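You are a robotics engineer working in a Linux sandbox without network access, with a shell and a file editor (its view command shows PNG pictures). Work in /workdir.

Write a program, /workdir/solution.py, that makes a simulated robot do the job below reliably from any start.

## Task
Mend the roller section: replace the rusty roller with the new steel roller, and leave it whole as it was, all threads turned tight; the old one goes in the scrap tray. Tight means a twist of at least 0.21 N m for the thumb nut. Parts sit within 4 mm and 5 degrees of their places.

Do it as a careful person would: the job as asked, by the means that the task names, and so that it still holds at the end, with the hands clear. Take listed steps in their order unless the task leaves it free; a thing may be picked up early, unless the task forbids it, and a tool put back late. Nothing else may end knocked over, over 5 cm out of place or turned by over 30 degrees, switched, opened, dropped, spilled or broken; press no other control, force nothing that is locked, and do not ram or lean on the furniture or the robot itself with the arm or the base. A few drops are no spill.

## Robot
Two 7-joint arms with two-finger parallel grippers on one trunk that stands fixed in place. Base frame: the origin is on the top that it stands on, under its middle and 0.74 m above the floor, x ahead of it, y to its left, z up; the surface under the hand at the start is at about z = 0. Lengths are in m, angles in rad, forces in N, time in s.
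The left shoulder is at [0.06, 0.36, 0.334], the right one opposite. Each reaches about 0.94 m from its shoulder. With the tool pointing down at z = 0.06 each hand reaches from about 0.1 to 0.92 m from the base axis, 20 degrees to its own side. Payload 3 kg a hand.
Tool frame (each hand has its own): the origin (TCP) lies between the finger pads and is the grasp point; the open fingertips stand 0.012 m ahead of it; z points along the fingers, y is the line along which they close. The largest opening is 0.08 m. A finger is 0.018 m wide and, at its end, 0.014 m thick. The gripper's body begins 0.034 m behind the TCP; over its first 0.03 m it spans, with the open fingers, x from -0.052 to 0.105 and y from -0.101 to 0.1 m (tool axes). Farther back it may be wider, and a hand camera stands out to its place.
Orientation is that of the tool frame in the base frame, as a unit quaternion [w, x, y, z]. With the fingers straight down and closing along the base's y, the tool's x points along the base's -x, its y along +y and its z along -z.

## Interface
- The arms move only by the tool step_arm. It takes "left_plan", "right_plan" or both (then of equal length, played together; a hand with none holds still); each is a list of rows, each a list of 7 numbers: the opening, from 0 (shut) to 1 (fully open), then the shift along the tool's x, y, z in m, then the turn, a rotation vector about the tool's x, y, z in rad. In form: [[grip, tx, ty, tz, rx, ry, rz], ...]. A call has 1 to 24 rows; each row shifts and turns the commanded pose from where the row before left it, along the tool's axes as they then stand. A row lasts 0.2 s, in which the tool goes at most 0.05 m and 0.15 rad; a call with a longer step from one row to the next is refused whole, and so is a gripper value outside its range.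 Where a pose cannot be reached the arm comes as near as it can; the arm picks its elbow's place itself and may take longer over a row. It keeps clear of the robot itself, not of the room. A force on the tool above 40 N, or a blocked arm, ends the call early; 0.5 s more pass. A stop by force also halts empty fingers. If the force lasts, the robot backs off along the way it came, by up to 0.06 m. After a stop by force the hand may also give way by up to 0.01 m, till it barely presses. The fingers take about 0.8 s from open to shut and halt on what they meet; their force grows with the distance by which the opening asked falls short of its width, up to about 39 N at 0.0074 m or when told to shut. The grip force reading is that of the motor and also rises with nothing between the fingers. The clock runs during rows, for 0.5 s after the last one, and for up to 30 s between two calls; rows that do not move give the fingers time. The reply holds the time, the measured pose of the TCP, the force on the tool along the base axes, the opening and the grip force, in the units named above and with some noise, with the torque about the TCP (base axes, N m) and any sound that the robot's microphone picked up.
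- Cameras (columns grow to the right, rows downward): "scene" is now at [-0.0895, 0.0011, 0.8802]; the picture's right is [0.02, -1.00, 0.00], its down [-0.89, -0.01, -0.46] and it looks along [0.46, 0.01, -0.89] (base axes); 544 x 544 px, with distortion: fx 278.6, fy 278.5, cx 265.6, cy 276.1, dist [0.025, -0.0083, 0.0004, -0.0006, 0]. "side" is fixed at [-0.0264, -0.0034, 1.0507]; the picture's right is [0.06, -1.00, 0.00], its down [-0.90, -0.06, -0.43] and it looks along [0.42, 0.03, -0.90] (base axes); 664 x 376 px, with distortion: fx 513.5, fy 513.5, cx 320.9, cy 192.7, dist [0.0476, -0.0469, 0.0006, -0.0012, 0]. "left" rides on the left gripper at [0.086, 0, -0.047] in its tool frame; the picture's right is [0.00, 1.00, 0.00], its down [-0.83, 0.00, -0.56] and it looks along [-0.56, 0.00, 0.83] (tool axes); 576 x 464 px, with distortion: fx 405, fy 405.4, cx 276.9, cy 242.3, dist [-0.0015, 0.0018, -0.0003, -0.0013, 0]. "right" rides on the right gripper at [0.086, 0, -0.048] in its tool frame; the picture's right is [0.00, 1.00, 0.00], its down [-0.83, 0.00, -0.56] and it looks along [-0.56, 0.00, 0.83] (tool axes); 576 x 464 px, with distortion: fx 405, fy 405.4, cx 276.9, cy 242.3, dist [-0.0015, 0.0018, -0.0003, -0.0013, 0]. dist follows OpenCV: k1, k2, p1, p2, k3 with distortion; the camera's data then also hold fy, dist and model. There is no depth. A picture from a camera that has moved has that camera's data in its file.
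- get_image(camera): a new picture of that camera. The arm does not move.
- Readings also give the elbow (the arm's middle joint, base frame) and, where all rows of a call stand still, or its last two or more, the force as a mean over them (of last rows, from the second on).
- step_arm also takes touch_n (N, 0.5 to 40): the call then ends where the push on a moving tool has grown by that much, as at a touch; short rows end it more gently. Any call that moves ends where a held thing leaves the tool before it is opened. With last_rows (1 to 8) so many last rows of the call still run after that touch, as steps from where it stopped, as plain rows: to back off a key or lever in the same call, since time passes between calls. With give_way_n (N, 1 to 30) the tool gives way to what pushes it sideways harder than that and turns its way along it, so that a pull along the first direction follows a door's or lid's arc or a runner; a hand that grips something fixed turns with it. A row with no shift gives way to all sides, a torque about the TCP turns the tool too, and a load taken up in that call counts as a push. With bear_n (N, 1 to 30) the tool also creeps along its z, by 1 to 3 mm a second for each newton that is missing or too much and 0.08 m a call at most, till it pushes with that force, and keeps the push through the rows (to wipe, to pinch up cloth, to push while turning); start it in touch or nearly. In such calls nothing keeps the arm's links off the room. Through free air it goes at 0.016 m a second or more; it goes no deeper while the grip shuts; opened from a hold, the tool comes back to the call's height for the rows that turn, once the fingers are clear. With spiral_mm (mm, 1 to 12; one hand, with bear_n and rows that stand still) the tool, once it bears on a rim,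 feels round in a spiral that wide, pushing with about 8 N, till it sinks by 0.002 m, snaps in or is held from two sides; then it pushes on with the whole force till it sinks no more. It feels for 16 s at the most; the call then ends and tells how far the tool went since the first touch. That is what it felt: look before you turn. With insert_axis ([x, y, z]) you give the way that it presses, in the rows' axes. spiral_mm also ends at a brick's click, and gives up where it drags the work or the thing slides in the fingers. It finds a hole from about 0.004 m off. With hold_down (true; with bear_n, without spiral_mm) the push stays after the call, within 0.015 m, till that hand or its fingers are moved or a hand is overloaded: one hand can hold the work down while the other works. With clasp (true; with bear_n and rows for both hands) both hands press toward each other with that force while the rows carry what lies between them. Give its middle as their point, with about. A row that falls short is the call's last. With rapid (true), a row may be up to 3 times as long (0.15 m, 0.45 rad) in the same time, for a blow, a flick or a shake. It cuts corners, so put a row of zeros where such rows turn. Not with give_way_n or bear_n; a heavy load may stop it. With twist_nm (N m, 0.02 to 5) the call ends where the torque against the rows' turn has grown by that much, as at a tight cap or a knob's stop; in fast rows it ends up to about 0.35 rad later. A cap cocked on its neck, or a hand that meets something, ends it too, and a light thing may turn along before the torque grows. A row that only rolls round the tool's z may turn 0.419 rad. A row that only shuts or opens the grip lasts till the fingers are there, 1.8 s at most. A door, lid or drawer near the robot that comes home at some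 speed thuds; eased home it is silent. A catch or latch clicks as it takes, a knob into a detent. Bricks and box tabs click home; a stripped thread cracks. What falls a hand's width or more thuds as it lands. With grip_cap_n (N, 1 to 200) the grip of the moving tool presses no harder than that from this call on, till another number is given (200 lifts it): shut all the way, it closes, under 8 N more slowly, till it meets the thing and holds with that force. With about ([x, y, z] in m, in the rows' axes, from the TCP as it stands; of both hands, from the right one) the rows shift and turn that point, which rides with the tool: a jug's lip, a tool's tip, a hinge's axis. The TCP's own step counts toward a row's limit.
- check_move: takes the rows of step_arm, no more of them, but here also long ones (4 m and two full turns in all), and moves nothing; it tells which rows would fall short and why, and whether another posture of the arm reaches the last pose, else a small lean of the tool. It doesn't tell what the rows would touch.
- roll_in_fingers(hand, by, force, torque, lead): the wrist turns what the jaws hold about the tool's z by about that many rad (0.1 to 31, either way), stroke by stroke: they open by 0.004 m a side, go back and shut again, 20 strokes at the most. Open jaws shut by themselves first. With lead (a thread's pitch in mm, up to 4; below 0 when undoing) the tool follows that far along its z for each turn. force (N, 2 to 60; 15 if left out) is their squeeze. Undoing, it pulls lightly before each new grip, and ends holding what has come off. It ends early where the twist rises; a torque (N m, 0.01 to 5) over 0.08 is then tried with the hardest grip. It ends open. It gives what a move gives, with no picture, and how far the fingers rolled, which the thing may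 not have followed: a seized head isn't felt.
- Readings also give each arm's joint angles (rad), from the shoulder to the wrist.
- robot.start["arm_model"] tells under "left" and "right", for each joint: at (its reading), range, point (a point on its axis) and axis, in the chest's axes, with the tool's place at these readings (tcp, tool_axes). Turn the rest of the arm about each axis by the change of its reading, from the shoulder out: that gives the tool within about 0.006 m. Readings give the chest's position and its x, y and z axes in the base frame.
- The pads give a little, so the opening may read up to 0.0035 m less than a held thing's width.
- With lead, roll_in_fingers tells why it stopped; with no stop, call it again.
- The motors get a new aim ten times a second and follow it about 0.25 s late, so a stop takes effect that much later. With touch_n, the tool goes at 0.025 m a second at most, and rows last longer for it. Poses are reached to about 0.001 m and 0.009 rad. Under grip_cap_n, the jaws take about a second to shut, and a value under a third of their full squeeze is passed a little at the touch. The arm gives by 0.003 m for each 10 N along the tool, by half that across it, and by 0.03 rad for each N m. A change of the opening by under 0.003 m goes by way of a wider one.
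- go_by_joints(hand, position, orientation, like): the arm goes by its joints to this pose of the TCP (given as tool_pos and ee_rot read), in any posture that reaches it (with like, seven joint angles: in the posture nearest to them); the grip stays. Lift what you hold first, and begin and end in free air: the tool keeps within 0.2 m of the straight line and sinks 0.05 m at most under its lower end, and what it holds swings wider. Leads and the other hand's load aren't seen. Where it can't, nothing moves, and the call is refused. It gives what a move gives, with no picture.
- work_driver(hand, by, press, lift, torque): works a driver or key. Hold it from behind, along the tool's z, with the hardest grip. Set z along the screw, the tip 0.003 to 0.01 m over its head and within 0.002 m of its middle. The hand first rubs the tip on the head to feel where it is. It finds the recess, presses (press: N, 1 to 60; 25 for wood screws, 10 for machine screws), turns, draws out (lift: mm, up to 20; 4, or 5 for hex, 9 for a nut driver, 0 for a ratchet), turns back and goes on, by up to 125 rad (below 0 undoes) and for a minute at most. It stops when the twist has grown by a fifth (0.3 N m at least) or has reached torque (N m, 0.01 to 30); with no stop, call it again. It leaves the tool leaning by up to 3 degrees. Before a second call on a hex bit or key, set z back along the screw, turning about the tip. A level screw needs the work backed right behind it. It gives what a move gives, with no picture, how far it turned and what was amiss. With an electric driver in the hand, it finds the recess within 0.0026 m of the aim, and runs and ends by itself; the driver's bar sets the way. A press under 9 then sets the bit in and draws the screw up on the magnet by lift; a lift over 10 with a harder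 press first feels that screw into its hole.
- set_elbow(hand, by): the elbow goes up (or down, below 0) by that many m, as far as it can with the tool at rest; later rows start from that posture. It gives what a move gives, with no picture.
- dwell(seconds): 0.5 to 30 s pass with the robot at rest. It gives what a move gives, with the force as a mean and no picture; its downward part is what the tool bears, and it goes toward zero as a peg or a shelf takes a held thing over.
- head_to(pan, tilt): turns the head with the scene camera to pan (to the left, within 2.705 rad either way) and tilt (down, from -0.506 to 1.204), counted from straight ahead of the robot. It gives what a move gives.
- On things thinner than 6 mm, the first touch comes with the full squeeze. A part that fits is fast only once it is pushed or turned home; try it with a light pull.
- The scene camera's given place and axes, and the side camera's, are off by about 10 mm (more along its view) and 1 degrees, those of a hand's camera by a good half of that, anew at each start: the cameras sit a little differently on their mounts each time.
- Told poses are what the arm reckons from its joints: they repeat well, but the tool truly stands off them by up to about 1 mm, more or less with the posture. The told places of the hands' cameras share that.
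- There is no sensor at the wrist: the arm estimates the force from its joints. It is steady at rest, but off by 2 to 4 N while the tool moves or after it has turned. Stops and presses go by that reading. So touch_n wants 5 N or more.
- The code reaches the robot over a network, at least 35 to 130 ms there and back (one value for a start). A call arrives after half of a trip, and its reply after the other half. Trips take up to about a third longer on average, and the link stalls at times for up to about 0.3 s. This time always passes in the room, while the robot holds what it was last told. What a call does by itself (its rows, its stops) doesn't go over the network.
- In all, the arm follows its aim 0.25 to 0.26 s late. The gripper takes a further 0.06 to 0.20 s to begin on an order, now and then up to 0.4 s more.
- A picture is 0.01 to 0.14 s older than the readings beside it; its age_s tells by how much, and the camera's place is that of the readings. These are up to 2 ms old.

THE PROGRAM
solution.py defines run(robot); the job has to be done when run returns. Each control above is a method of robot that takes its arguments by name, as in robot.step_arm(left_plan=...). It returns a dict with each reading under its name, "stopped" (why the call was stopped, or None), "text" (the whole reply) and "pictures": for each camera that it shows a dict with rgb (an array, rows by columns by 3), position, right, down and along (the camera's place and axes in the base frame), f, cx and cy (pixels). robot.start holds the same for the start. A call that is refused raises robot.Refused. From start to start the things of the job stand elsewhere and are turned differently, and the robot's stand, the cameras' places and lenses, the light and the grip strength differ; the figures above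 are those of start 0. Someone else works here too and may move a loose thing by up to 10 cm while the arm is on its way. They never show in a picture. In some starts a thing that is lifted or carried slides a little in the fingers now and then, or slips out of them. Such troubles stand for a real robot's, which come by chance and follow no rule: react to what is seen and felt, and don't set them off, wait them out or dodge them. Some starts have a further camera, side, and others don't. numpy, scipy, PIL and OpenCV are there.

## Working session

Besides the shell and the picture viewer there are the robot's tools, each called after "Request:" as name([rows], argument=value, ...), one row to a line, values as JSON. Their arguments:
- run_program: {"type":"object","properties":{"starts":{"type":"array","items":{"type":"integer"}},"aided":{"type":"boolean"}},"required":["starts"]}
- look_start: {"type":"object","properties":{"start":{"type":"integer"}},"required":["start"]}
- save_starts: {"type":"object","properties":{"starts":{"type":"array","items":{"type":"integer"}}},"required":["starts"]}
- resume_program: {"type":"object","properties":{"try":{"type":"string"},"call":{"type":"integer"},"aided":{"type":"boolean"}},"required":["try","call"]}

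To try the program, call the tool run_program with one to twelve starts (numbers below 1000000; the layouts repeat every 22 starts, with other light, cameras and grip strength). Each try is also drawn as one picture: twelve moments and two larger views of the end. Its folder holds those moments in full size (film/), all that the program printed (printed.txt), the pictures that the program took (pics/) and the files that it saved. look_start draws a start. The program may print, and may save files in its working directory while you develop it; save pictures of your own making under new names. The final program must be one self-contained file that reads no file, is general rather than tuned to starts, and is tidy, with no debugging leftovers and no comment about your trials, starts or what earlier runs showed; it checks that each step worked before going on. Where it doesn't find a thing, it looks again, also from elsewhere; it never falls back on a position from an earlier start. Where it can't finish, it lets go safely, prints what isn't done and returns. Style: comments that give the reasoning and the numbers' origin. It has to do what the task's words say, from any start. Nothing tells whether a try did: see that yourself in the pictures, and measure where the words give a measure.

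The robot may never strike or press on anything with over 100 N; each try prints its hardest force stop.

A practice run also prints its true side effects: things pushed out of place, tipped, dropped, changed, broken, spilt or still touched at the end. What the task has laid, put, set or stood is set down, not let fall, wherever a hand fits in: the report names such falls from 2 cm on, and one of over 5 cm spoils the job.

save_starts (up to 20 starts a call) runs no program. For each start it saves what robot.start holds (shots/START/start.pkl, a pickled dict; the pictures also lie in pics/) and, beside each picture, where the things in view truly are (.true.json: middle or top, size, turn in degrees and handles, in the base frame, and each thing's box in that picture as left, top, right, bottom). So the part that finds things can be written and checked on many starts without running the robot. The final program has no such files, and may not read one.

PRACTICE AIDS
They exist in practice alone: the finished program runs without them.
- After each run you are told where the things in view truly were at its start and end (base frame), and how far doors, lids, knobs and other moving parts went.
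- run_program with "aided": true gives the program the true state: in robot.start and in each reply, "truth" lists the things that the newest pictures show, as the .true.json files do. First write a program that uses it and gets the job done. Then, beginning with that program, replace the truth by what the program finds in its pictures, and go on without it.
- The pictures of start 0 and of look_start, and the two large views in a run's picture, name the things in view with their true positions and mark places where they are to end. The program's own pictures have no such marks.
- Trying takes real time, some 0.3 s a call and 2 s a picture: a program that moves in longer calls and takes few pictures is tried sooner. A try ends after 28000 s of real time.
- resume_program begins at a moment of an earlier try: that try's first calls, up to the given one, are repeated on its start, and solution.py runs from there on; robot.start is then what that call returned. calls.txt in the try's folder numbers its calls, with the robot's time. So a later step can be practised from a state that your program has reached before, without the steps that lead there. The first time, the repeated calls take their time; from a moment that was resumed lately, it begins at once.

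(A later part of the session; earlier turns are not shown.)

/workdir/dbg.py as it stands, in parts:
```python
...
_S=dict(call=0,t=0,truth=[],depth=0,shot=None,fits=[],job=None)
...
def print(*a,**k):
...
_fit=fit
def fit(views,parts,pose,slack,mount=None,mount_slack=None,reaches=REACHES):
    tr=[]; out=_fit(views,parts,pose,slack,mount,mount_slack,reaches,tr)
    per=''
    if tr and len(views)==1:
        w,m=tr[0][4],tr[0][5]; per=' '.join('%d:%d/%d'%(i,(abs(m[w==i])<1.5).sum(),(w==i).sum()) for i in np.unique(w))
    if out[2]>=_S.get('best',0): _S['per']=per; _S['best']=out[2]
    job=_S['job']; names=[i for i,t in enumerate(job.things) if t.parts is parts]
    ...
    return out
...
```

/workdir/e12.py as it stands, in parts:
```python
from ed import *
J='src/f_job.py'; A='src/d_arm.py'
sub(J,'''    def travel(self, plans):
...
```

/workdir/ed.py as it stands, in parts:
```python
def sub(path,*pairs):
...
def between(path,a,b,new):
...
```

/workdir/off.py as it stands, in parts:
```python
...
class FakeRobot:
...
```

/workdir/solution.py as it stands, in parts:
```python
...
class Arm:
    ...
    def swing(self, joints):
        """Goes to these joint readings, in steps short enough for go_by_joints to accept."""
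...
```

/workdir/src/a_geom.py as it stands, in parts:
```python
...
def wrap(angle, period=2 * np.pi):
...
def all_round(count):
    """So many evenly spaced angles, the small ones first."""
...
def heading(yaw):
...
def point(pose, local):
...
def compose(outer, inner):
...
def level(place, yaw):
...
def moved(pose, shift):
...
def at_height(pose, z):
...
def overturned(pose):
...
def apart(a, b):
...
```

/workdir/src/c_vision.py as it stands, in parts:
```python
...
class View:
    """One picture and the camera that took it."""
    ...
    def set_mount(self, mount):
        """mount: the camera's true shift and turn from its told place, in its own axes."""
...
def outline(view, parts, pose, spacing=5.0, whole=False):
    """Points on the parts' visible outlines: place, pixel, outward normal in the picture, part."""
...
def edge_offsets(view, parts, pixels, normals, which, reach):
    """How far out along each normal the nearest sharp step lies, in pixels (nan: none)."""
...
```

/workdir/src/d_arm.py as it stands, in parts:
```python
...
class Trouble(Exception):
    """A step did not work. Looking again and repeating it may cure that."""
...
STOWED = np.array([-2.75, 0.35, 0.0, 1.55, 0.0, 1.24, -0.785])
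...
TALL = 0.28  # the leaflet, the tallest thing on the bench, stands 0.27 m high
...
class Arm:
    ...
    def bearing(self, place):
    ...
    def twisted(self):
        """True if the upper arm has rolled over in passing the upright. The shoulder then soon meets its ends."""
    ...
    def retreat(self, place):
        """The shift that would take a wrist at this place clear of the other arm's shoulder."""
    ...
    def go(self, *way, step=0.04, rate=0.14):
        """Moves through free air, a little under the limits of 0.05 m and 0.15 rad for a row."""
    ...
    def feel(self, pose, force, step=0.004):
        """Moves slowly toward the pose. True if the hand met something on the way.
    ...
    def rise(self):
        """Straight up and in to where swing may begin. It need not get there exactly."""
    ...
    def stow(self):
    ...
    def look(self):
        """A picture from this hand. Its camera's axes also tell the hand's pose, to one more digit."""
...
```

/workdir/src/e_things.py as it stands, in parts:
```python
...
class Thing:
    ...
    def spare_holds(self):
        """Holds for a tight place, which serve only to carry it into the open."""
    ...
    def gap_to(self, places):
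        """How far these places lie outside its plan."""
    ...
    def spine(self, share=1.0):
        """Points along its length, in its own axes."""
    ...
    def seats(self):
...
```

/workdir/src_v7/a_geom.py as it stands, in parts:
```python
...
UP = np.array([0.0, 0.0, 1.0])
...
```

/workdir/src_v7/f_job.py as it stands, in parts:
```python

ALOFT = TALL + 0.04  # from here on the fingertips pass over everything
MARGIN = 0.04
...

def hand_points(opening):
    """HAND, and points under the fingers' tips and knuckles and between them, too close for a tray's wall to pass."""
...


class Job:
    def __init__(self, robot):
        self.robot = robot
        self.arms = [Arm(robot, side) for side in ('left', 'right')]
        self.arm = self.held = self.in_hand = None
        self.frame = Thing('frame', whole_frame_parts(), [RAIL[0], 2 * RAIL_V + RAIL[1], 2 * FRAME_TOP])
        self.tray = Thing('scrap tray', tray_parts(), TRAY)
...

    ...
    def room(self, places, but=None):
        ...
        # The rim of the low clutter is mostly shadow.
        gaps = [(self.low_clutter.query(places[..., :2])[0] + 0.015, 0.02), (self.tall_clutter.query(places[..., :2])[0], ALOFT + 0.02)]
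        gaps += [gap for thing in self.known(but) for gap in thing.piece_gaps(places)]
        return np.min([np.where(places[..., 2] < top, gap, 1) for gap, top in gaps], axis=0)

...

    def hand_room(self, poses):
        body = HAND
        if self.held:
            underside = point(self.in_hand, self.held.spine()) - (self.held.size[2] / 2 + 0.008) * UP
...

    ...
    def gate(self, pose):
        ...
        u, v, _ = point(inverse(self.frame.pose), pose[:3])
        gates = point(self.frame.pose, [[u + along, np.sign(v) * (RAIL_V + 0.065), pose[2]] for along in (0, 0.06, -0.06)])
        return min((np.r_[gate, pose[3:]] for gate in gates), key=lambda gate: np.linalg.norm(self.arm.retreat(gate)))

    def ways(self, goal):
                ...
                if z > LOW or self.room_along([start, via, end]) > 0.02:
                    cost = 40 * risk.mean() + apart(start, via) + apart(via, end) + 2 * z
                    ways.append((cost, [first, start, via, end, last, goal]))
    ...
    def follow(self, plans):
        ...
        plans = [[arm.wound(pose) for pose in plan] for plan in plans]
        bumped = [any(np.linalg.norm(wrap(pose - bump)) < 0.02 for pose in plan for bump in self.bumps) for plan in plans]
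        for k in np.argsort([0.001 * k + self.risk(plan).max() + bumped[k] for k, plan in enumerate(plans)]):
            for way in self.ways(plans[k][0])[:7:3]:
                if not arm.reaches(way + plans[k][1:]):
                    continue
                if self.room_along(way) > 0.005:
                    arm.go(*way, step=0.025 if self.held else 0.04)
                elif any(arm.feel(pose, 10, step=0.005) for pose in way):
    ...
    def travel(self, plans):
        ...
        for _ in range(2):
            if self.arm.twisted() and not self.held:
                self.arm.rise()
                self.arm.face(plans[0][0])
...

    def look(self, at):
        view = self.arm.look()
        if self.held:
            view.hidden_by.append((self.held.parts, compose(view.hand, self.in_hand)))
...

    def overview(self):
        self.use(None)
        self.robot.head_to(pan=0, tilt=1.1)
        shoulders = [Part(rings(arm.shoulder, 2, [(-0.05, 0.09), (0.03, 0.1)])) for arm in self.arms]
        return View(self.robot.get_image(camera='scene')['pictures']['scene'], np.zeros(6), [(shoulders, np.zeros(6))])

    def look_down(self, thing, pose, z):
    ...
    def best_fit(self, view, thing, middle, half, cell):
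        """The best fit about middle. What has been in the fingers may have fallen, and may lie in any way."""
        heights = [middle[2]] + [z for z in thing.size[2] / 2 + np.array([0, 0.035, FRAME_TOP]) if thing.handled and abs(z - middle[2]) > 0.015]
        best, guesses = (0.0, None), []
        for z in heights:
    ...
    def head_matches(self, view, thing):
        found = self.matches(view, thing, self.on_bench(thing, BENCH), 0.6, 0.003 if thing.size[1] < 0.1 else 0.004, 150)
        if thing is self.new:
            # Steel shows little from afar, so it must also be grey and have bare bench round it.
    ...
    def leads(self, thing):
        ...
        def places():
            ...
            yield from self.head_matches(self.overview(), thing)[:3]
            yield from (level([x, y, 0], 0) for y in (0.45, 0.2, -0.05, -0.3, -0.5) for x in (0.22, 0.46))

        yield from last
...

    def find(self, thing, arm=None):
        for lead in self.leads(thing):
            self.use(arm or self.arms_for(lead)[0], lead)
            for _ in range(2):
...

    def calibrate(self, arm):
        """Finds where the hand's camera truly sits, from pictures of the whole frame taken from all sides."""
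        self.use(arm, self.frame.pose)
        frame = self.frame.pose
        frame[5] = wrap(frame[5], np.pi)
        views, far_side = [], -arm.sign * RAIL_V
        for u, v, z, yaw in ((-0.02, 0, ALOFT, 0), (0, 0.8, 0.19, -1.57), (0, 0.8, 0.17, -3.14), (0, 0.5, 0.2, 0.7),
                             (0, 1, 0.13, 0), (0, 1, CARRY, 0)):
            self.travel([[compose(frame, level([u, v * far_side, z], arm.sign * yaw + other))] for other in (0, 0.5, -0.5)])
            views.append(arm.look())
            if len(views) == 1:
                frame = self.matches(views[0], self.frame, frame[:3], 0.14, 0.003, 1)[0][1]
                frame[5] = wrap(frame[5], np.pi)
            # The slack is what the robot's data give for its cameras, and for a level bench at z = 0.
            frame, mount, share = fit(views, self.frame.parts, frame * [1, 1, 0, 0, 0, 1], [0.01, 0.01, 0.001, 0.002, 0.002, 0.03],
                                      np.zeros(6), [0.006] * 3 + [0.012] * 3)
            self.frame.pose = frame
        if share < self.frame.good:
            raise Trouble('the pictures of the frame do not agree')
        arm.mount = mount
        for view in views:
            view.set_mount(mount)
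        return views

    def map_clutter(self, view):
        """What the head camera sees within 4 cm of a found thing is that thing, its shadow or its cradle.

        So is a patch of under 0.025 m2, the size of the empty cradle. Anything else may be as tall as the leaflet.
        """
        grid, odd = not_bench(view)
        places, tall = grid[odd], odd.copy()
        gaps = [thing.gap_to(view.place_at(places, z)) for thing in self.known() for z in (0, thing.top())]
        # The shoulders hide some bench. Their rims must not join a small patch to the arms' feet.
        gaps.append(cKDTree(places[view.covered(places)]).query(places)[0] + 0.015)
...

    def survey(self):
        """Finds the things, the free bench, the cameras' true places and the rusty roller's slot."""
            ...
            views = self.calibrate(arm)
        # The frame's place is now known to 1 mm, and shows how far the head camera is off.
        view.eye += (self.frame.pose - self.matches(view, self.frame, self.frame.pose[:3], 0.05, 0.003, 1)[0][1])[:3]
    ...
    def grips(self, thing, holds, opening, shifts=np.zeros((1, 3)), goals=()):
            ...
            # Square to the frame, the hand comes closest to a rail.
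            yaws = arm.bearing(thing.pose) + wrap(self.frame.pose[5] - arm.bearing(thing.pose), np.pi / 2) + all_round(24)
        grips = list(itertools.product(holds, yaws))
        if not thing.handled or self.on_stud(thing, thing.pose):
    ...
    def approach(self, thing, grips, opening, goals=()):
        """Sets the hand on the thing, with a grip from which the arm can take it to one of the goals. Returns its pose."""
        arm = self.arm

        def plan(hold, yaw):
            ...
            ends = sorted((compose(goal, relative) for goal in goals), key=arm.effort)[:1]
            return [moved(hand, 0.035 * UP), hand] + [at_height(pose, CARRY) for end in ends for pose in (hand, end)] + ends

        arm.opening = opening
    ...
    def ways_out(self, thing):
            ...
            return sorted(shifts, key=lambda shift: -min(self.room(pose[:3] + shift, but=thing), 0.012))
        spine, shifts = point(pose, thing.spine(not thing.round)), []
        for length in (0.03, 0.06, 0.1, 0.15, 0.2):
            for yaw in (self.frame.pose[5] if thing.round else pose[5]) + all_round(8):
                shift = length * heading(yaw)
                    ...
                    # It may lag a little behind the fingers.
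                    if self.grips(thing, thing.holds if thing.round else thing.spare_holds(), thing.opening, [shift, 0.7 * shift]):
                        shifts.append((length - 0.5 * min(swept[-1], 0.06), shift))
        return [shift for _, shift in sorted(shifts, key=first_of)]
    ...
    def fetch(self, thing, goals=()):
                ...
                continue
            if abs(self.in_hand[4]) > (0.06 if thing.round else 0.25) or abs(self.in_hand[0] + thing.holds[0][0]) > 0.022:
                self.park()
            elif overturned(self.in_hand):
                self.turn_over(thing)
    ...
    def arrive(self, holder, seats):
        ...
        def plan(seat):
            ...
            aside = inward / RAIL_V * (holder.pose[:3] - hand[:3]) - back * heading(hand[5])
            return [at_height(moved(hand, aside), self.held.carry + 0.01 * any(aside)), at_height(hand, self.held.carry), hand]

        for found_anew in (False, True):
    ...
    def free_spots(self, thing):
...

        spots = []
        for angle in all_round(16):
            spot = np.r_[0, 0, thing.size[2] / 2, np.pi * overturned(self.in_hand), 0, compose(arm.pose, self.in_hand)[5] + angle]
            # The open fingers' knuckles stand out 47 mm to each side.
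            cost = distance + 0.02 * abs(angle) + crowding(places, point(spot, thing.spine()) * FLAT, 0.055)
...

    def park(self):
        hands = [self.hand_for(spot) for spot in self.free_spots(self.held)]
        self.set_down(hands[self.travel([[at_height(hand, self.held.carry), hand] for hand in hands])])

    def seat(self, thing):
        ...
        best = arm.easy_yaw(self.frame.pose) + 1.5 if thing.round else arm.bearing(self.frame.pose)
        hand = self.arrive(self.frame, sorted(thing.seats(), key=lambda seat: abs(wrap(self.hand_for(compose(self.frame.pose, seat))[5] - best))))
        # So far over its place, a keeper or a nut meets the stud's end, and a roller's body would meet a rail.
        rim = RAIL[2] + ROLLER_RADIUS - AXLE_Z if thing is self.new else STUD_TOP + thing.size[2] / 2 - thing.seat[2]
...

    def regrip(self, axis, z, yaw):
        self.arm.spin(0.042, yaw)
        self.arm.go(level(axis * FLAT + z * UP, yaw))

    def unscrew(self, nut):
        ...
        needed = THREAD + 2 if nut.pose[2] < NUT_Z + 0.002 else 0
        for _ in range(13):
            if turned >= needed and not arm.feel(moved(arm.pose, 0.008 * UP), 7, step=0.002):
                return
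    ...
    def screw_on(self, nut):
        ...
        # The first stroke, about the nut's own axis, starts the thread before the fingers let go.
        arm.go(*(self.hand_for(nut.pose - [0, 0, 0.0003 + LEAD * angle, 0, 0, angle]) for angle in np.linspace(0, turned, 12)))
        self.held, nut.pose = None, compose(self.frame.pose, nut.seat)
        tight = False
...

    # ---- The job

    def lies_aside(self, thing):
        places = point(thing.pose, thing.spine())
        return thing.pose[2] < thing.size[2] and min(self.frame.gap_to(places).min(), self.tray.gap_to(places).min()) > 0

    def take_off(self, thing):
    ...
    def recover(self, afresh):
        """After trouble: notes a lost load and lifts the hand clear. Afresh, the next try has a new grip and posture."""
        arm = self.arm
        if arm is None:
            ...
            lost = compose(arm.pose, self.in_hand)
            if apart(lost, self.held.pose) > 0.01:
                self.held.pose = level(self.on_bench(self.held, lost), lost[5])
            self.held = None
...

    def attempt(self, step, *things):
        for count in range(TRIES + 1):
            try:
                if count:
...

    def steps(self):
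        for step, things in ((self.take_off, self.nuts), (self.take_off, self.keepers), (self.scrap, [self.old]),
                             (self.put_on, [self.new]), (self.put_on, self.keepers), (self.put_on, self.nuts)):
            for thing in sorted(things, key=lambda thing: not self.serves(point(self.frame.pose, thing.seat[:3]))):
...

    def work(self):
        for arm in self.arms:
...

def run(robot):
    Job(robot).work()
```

```bash
cd /workdir; cat > e14.py <<'E'
from ed import *
J='src/f_job.py'
between(J,'ALOFT = TALL','def hand_points','''# ======== The job

ALOFT = TALL + 0.04  # from here on the fingertips pass over everything
MARGIN = 0.04  # the room wanted round the hand, since the head camera places things to 2 cm only
# Points round the underside of the hand, in its own axes, as the other hand's camera shows it, less 3 mm in height:
# the gripper's body, the block on its front, the camera, and the camera's bracket.
HAND = np.vstack([box([0, y, 0.031], [0.042, 0, 0]) for y in np.linspace(-0.1, 0.1, 7)]
                 + [box([0.042, 0, 0.043], [0.022, 0.032, 0]), box([-0.097, 0, 0.047], [0.02, 0.03, 0])]
                 + [[-0.06, 0, 0.07]])
DETOURS = [np.zeros(3)] + [r * heading(a) for r in (0.06, 0.12, 0.2) for a in np.arange(8) * np.pi / 4]
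# Looking at each of these places from aloft, a hand camera covers the bench.
SCAN = [level([x, y, 0], 0) for y in (0.45, 0.2, -0.05, -0.3, -0.5) for x in (0.22, 0.46)]
LEAD = PITCH / (2 * np.pi)
STROKE = 2.4  # either way from the wrist's middle, which leaves 0.46 rad to its ends
TRIES = 6


''')
sub(J,
'''class Job:
''','''class Job:
    """What is known of the bench, and the steps of the work."""

''',
'''        self.arm = self.held = self.in_hand = None
''','''        self.arm = None  # the one at work
        self.held = self.in_hand = None  # its load, and that load's pose in the hand's axes
''',
'''        gaps = [(self.low_clutter.query(places[..., :2])[0] + 0.015, 0.02), (self.tall_clutter.query(places[..., :2])[0], ALOFT + 0.02)]
''','''        gaps = [(self.low_clutter.query(places[..., :2])[0] + 0.015, 0.02),
                (self.tall_clutter.query(places[..., :2])[0], ALOFT + 0.02)]
''',
'''    def hand_room(self, poses):
''','''    def hand_room(self, poses):
        """The room round the hand at each pose, and round its load, which is given 8 mm to sag."""
''',
'''        gates = point(self.frame.pose, [[u + along, np.sign(v) * (RAIL_V + 0.065), pose[2]] for along in (0, 0.06, -0.06)])
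        return min((np.r_[gate, pose[3:]] for gate in gates), key=lambda gate: np.linalg.norm(self.arm.retreat(gate)))
''','''        outside = np.sign(v) * (RAIL_V + 0.065)
        gates = point(self.frame.pose, [[u + along, outside, pose[2]] for along in (0, 0.06, -0.06)])
        return np.r_[min(gates, key=lambda gate: np.linalg.norm(self.arm.retreat(gate))), pose[3:]]
''',
'''                    cost = 40 * risk.mean()''','''                    # Each centimetre that the margin lacks all along is worth a detour of 0.4 m.
                    cost = 40 * risk.mean()''',
'''        bumped = [any(np.linalg.norm(wrap(pose - bump)) < 0.02 for pose in plan for bump in self.bumps) for plan in plans]
''','''        bumped = [any(np.linalg.norm(wrap(pose - bump)) < 0.02 for pose in plan for bump in self.bumps)
                  for plan in plans]
''',
'''                if self.room_along(way) > 0.005:
''','''                # A way that may graze something is felt along.
                if self.room_along(way) > 0.005:
''',
'''            if self.arm.twisted() and not self.held:
                self.arm.rise()''','''            if plans and self.arm.twisted() and not self.held:
                self.arm.rise()''',
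'''    def look(self, at):
''','''    def look(self, at):
        """A picture from the working hand, in which all other known things may hide that one."""
''',
'''    def overview(self):
        self.use(None)
''','''    def overview(self):
        """A picture of the whole bench from the head, with both arms out of the way but for their shoulders."""
        self.use(None)
''',
'''        return View(self.robot.get_image(camera='scene')['pictures']['scene'], np.zeros(6), [(shoulders, np.zeros(6))])
''','''        picture = self.robot.get_image(camera='scene')['pictures']['scene']
        return View(picture, np.zeros(6), [(shoulders, np.zeros(6))])
''',
'''        heights = [middle[2]] + [z for z in thing.size[2] / 2 + np.array([0, 0.035, FRAME_TOP]) if thing.handled and abs(z - middle[2]) > 0.015]
''','''        # It may lie on the bench, wedged between rollers or on the tray's rim, or on top of the frame.
        levels = thing.size[2] / 2 + np.array([0, 0.035, FRAME_TOP])
        heights = [middle[2]] + [z for z in levels if thing.handled and abs(z - middle[2]) > 0.015]
''',
'''        found = self.matches(view, thing, self.on_bench(thing, BENCH), 0.6, 0.003 if thing.size[1] < 0.1 else 0.004, 150)
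''','''        """Where the head camera may be seeing the thing, best first. One of its pixels spans 3 mm of the bench."""
        cell = 0.003 if thing.size[1] < 0.1 else 0.004
        found = self.matches(view, thing, self.on_bench(thing, BENCH), 0.6, cell, 150)
''',
'''            yield from (level([x, y, 0], 0) for y in (0.45, 0.2, -0.05, -0.3, -0.5) for x in (0.22, 0.46))
''','''            yield from SCAN
''',
'''    def find(self, thing, arm=None):
''','''    def find(self, thing, arm=None):
        """Measures the thing's pose, from a close picture that has it near its middle."""
''',
'''            yaws = arm.bearing(thing.pose) + wrap(self.frame.pose[5] - arm.bearing(thing.pose), np.pi / 2) + all_round(24)
''','''            bearing = arm.bearing(thing.pose)
            yaws = bearing + wrap(self.frame.pose[5] - bearing, np.pi / 2) + all_round(24)
''',
'''        """Sets the hand on the thing, with a grip from which the arm can take it to one of the goals. Returns its pose."""
''','''        """Sets the hand on the thing, with a grip that lets the arm take it to one of the goals. Returns its pose."""
''',
'''            return [moved(hand, 0.035 * UP), hand] + [at_height(pose, CARRY) for end in ends for pose in (hand, end)] + ends
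''','''            across = [at_height(pose, CARRY) for end in ends for pose in (hand, end)]
            return [moved(hand, 0.035 * UP), hand, *across, *ends]
''',
'''        spine, shifts = point(pose, thing.spine(not thing.round)), []
''','''        spine, shifts = point(pose, thing.spine(not thing.round)), []
        holds = thing.holds if thing.round else thing.spare_holds()
''',
'''                    if self.grips(thing, thing.holds if thing.round else thing.spare_holds(), thing.opening, [shift, 0.7 * shift]):
''','''                    if self.grips(thing, holds, thing.opening, [shift, 0.7 * shift]):
''',
'''            if abs(self.in_hand[4]) > (0.06 if thing.round else 0.25) or abs(self.in_hand[0] + thing.holds[0][0]) > 0.022:
                self.park()
''','''            # What is held in one of its spare holds is laid in the open and taken anew.
            leaning = abs(self.in_hand[4]) > (0.06 if thing.round else 0.25)
            if leaning or abs(self.in_hand[0] + thing.holds[0][0]) > 0.022:
                self.park()
''',
'''            return [at_height(moved(hand, aside), self.held.carry + 0.01 * any(aside)), at_height(hand, self.held.carry), hand]
''','''            over = at_height(hand, self.held.carry)
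            return [moved(over, aside * FLAT + 0.01 * any(aside) * UP), over, hand]
''',
'''        spots = []
        for angle in all_round(16):
            spot = np.r_[0, 0, thing.size[2] / 2, np.pi * overturned(self.in_hand), 0, compose(arm.pose, self.in_hand)[5] + angle]
''','''        spots, yaw = [], compose(arm.pose, self.in_hand)[5]
        for angle in all_round(16):
            spot = np.r_[0, 0, thing.size[2] / 2, np.pi * overturned(self.in_hand), 0, yaw + angle]
''',
'''    def park(self):
''','''    def park(self):
        """Lays the load on the free bench."""
''',
'''        hand = self.arrive(self.frame, sorted(thing.seats(), key=lambda seat: abs(wrap(self.hand_for(compose(self.frame.pose, seat))[5] - best))))
''','''        seats = thing.seats()
        seats.sort(key=lambda seat: abs(wrap(self.hand_for(compose(self.frame.pose, seat))[5] - best)))
        hand = self.arrive(self.frame, seats)
''',
'''    def regrip(self, axis, z, yaw):
''','''    def regrip(self, axis, z, yaw):
        """Opens the jaws to 6 mm from the nut on each side, winds the wrist to that yaw, and centres the hand."""
''',
'''        for _ in range(13):
            if turned >= needed''','''        # Nine strokes take it off; four more allow for slip. A light pull tells when it is free.
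        for _ in range(13):
            if turned >= needed''',
'''        arm.go(*(self.hand_for(nut.pose - [0, 0, 0.0003 + LEAD * angle, 0, 0, angle]) for angle in np.linspace(0, turned, 12)))
''','''        angles = np.linspace(0, turned, 12)
        arm.go(*(self.hand_for(nut.pose - [0, 0, 0.0003 + LEAD * angle, 0, 0, angle]) for angle in angles))
''',
'''    # ---- The job
''','''    # ---- The steps
''',
'''        return thing.pose[2] < thing.size[2] and min(self.frame.gap_to(places).min(), self.tray.gap_to(places).min()) > 0
''','''        clear = all(holder.gap_to(places).min() > 0 for holder in (self.frame, self.tray))
        return clear and thing.pose[2] < thing.size[2]
''',
'''        """After trouble: notes a lost load and lifts the hand clear. Afresh, the next try has a new grip and posture."""
''','''        """After trouble: notes a lost load and lifts the hand clear. Afresh, it begins with a new grip and posture."""
''',
'''            if apart(lost, self.held.pose) > 0.01:
''','''            # What slipped as it was lifted has fallen back to where it was.
            if apart(lost, self.held.pose) > 0.01:
''',
'''    def attempt(self, step, *things):
''','''    def attempt(self, step, *things):
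        """Repeats the step till it works. False if it never does."""
''',
'''    def steps(self):
''','''    def steps(self):
        """Of two like things, the one that the working arm serves comes first."""
''')
between(J,'    def calibrate(self, arm):','    def map_clutter','''    def calibrate(self, arm):
        """Finds where the hand's camera truly sits, from pictures of the whole frame taken from all sides.

        Returns the pictures, or none if they do not show the frame.
        """
        self.use(arm, self.frame.pose)
        frame = level(self.frame.pose[:3], wrap(self.frame.pose[5], np.pi))
        views, far_side = [], -arm.sign * RAIL_V
        # The slack is what the robot's data give for its cameras, and for a level bench at z = 0.
        slack, mount_slack = [0.01, 0.01, 0.001, 0.002, 0.002, 0.03], [0.006] * 3 + [0.012] * 3
        # Opposite headings tell the camera's shift from the frame's, and two heights tell it from the camera's tilt.
        for u, v, z, yaw in ((-0.02, 0, ALOFT, 0), (0, 0.8, 0.19, -1.57), (0, 0.8, 0.17, -3.14), (0, 0.5, 0.2, 0.7),
                             (0, 1, 0.13, 0), (0, 1, CARRY, 0)):
            self.travel([[compose(frame, level([u, v * far_side, z], arm.sign * yaw + other))]
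                         for other in (0, 0.5, -0.5)])
            views.append(arm.look())
            if len(views) == 1:
                frame = self.matches(views[0], self.frame, frame[:3], 0.14, 0.003, 1)[0][1]
                frame[5] = wrap(frame[5], np.pi)
            frame, mount, share = fit(views, self.frame.parts, frame * [1, 1, 0, 0, 0, 1], slack,
                                      np.zeros(6), mount_slack)
            # The hand does not come down to what is not the frame.
            if share < self.frame.good and len(views) == 1:
                return []
            self.frame.pose = frame
        if share < self.frame.good:
            raise Trouble('the pictures of the frame do not agree')
        arm.mount = mount
        for view in views:
            view.set_mount(mount)
        return views

''')
between(J,'    def survey(self):','        # The frame\'s place is now known','''    def find_frame(self, view):
        """Has both hands look at the frame, and returns their pictures. view is the head camera's."""
        for place in self.head_matches(view, self.frame)[:3] + SCAN:
            self.frame.pose = place
            for thing in (self.tray, self.new):
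                thing.pose = next(iter(self.head_matches(view, thing)), None)
            self.map_clutter(view)
            first, second = self.arms_for(place)
            with contextlib.suppress(OutOfReach):
                if (views := self.calibrate(first)) and (more := self.calibrate(second)):
                    return views + more
        raise Trouble('the frame was not found')

    def survey(self):
        """Finds the things, the free bench, the cameras' true places and the rusty roller's slot."""
        view = self.overview()
        views = self.find_frame(view)
''')
between(J,'    def work(self):','def run(robot)','''    def stand_back(self):
        """Both arms leave the bench. A load that no free spot could be found for is set down where it is."""
        if self.held:
            self.arm.feel(at_height(self.arm.pose, 0), 6, step=0.002)
            self.let_go(self.held)
        for arm in self.arms:
            if abs(arm.joints - STOWED).max() > 0.3:
                arm.rise()
                arm.stow()
        self.arm = None

    def work(self):
        if self.attempt(self.stand_back) and self.attempt(self.survey):
            steps = self.steps()
            for step, thing in steps:
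                if not self.attempt(step, thing):
                    left = [f'{step.__name__.replace("_", " ")} the {thing.name}'
                            for step, thing in [(step, thing), *steps]]
                    print(f'Not done: {", ".join(left)}.')
                    break
        else:
            print('Not done: the whole job. Nothing has been taken apart.')
        if not self.attempt(self.stand_back):
            print('Not done: taking the hands clear.')


''')
sub('dbg.py',"""    tr=[]; out=_fit(views,parts,pose,slack,mount,mount_slack,reaches,tr)
    per=''
    if tr and len(views)==1:
        w,m=tr[0][4],tr[0][5]; per=' '.join('%d:%d/%d'%(i,(abs(m[w==i])<1.5).sum(),(w==i).sum()) for i in np.unique(w))
""","""    out=_fit(views,parts,pose,slack,mount,mount_slack,reaches)
    per=''
    if len(views)==1 and out[2]>=_S.get('best',0):
        _,px,n,w=outline(views[0],parts,out[0]); m=edge_offsets(views[0],parts,px,n,w,2)
        per=' '.join('%d:%d/%d'%(i,(abs(m[w==i])<1.5).sum(),(w==i).sum()) for i in np.unique(w))
""")
E
python3 e14.py; awk 'length>120{print FILENAME":"FNR": "$0}' src/*.py; ./mk.sh; grep -n "def stand_back" -A32 src/f_job.py; grep -h "get_image\|joint" /dev/null; grep -n "def swing" -A16 src/d_arm.py
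```

```text
1731 solution.py
860:    def stand_back(self):
861-        """Both arms leave the bench. A load that no free spot could be found for is set down where it is."""
862-        if self.held:
863-            self.arm.feel(at_height(self.arm.pose, 0), 6, step=0.002)
864-            self.let_go(self.held)
865-        for arm in self.arms:
866-            if abs(arm.joints - STOWED).max() > 0.3:
867-                arm.rise()
868-                arm.stow()
869-        self.arm = None
870-
871-    def work(self):
872-        if self.attempt(self.stand_back) and self.attempt(self.survey):
873-            steps = self.steps()
874-            for step, thing in steps:
875-                if not self.attempt(step, thing):
876-                    left = [f'{step.__name__.replace("_", " ")} the {thing.name}'
877-                            for step, thing in [(step, thing), *steps]]
878-                    print(f'Not done: {", ".join(left)}.')
879-                    break
880-        else:
881-            print('Not done: the whole job. Nothing has been taken apart.')
882-        if not self.attempt(self.stand_back):
883-            print('Not done: taking the hands clear.')
884-
885-
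886-def run(robot):
887-    Job(robot).work()
188:    def swing(self, joints):
189-        """Goes to these joint readings, in steps short enough for go_by_joints to accept."""
190-        start = self.joints
191-        count = int(abs(joints[0] - start[0]) / 1.25) + 1
192-        for k in range(1, count + 1):
193-            posture = start + (joints - start) * k / count
194-            axes, shift = np.eye(3), np.zeros(3)
195-            for pivot, axis, angle in zip(self.model['point'], self.model['axis'], posture - self.model['at']):
196-                joint = turn(np.array(axis) / np.linalg.norm(axis) * angle)
197-                shift, axes = shift + axes @ (pivot - joint @ pivot), axes @ joint
198-            x, y, z, w = Rotation.from_matrix(axes @ np.transpose(self.model['tool_axes'])).as_quat()
199-            place = axes @ self.model['tcp'] + shift + self.chest
200-            self.read(self.robot.go_by_joints(hand=self.side, position=place.tolist(),
201-                                              orientation=[w, x, y, z], like=posture.tolist()))
202-
203-    def rise(self):
204-        """Straight up and in to where swing may begin. It need not get there exactly."""
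```

```bash
cd /workdir; cat > e15.py <<'E'
from ed import *
sub('src/f_job.py','''            if abs(arm.joints - STOWED).max() > 0.3:
''','''            # A stowed hand is behind the robot.
            if arm.pose[0] > 0:
''')
E
python3 e15.py; export OMP_NUM_THREADS=1; cat > t46.py <<'E'
from off import *
job=Job(FakeRobot(0))
for arm in job.arms:
    class R:
        def go_by_joints(s,**k): print(np.round(k['position'],2)); raise StopIteration
    arm.robot=R(); arm.joints=STOWED.copy()
    try: arm.swing(STOWED)
    except StopIteration: pass
print(min(Job(FakeRobot(L)).arms[k].pose[0] for L in range(22) for k in (0,1)))
E
python3 t46.py; ./mk.sh; python3 -m pyflakes solution.py; cp -r src src_v8; cp solution.py sol_v8.py
```

```text
[-0.55  0.61  0.35]
[-0.55 -0.61  0.35]
0.3295
1732 solution.py
python3.13: No module named pyflakes
```

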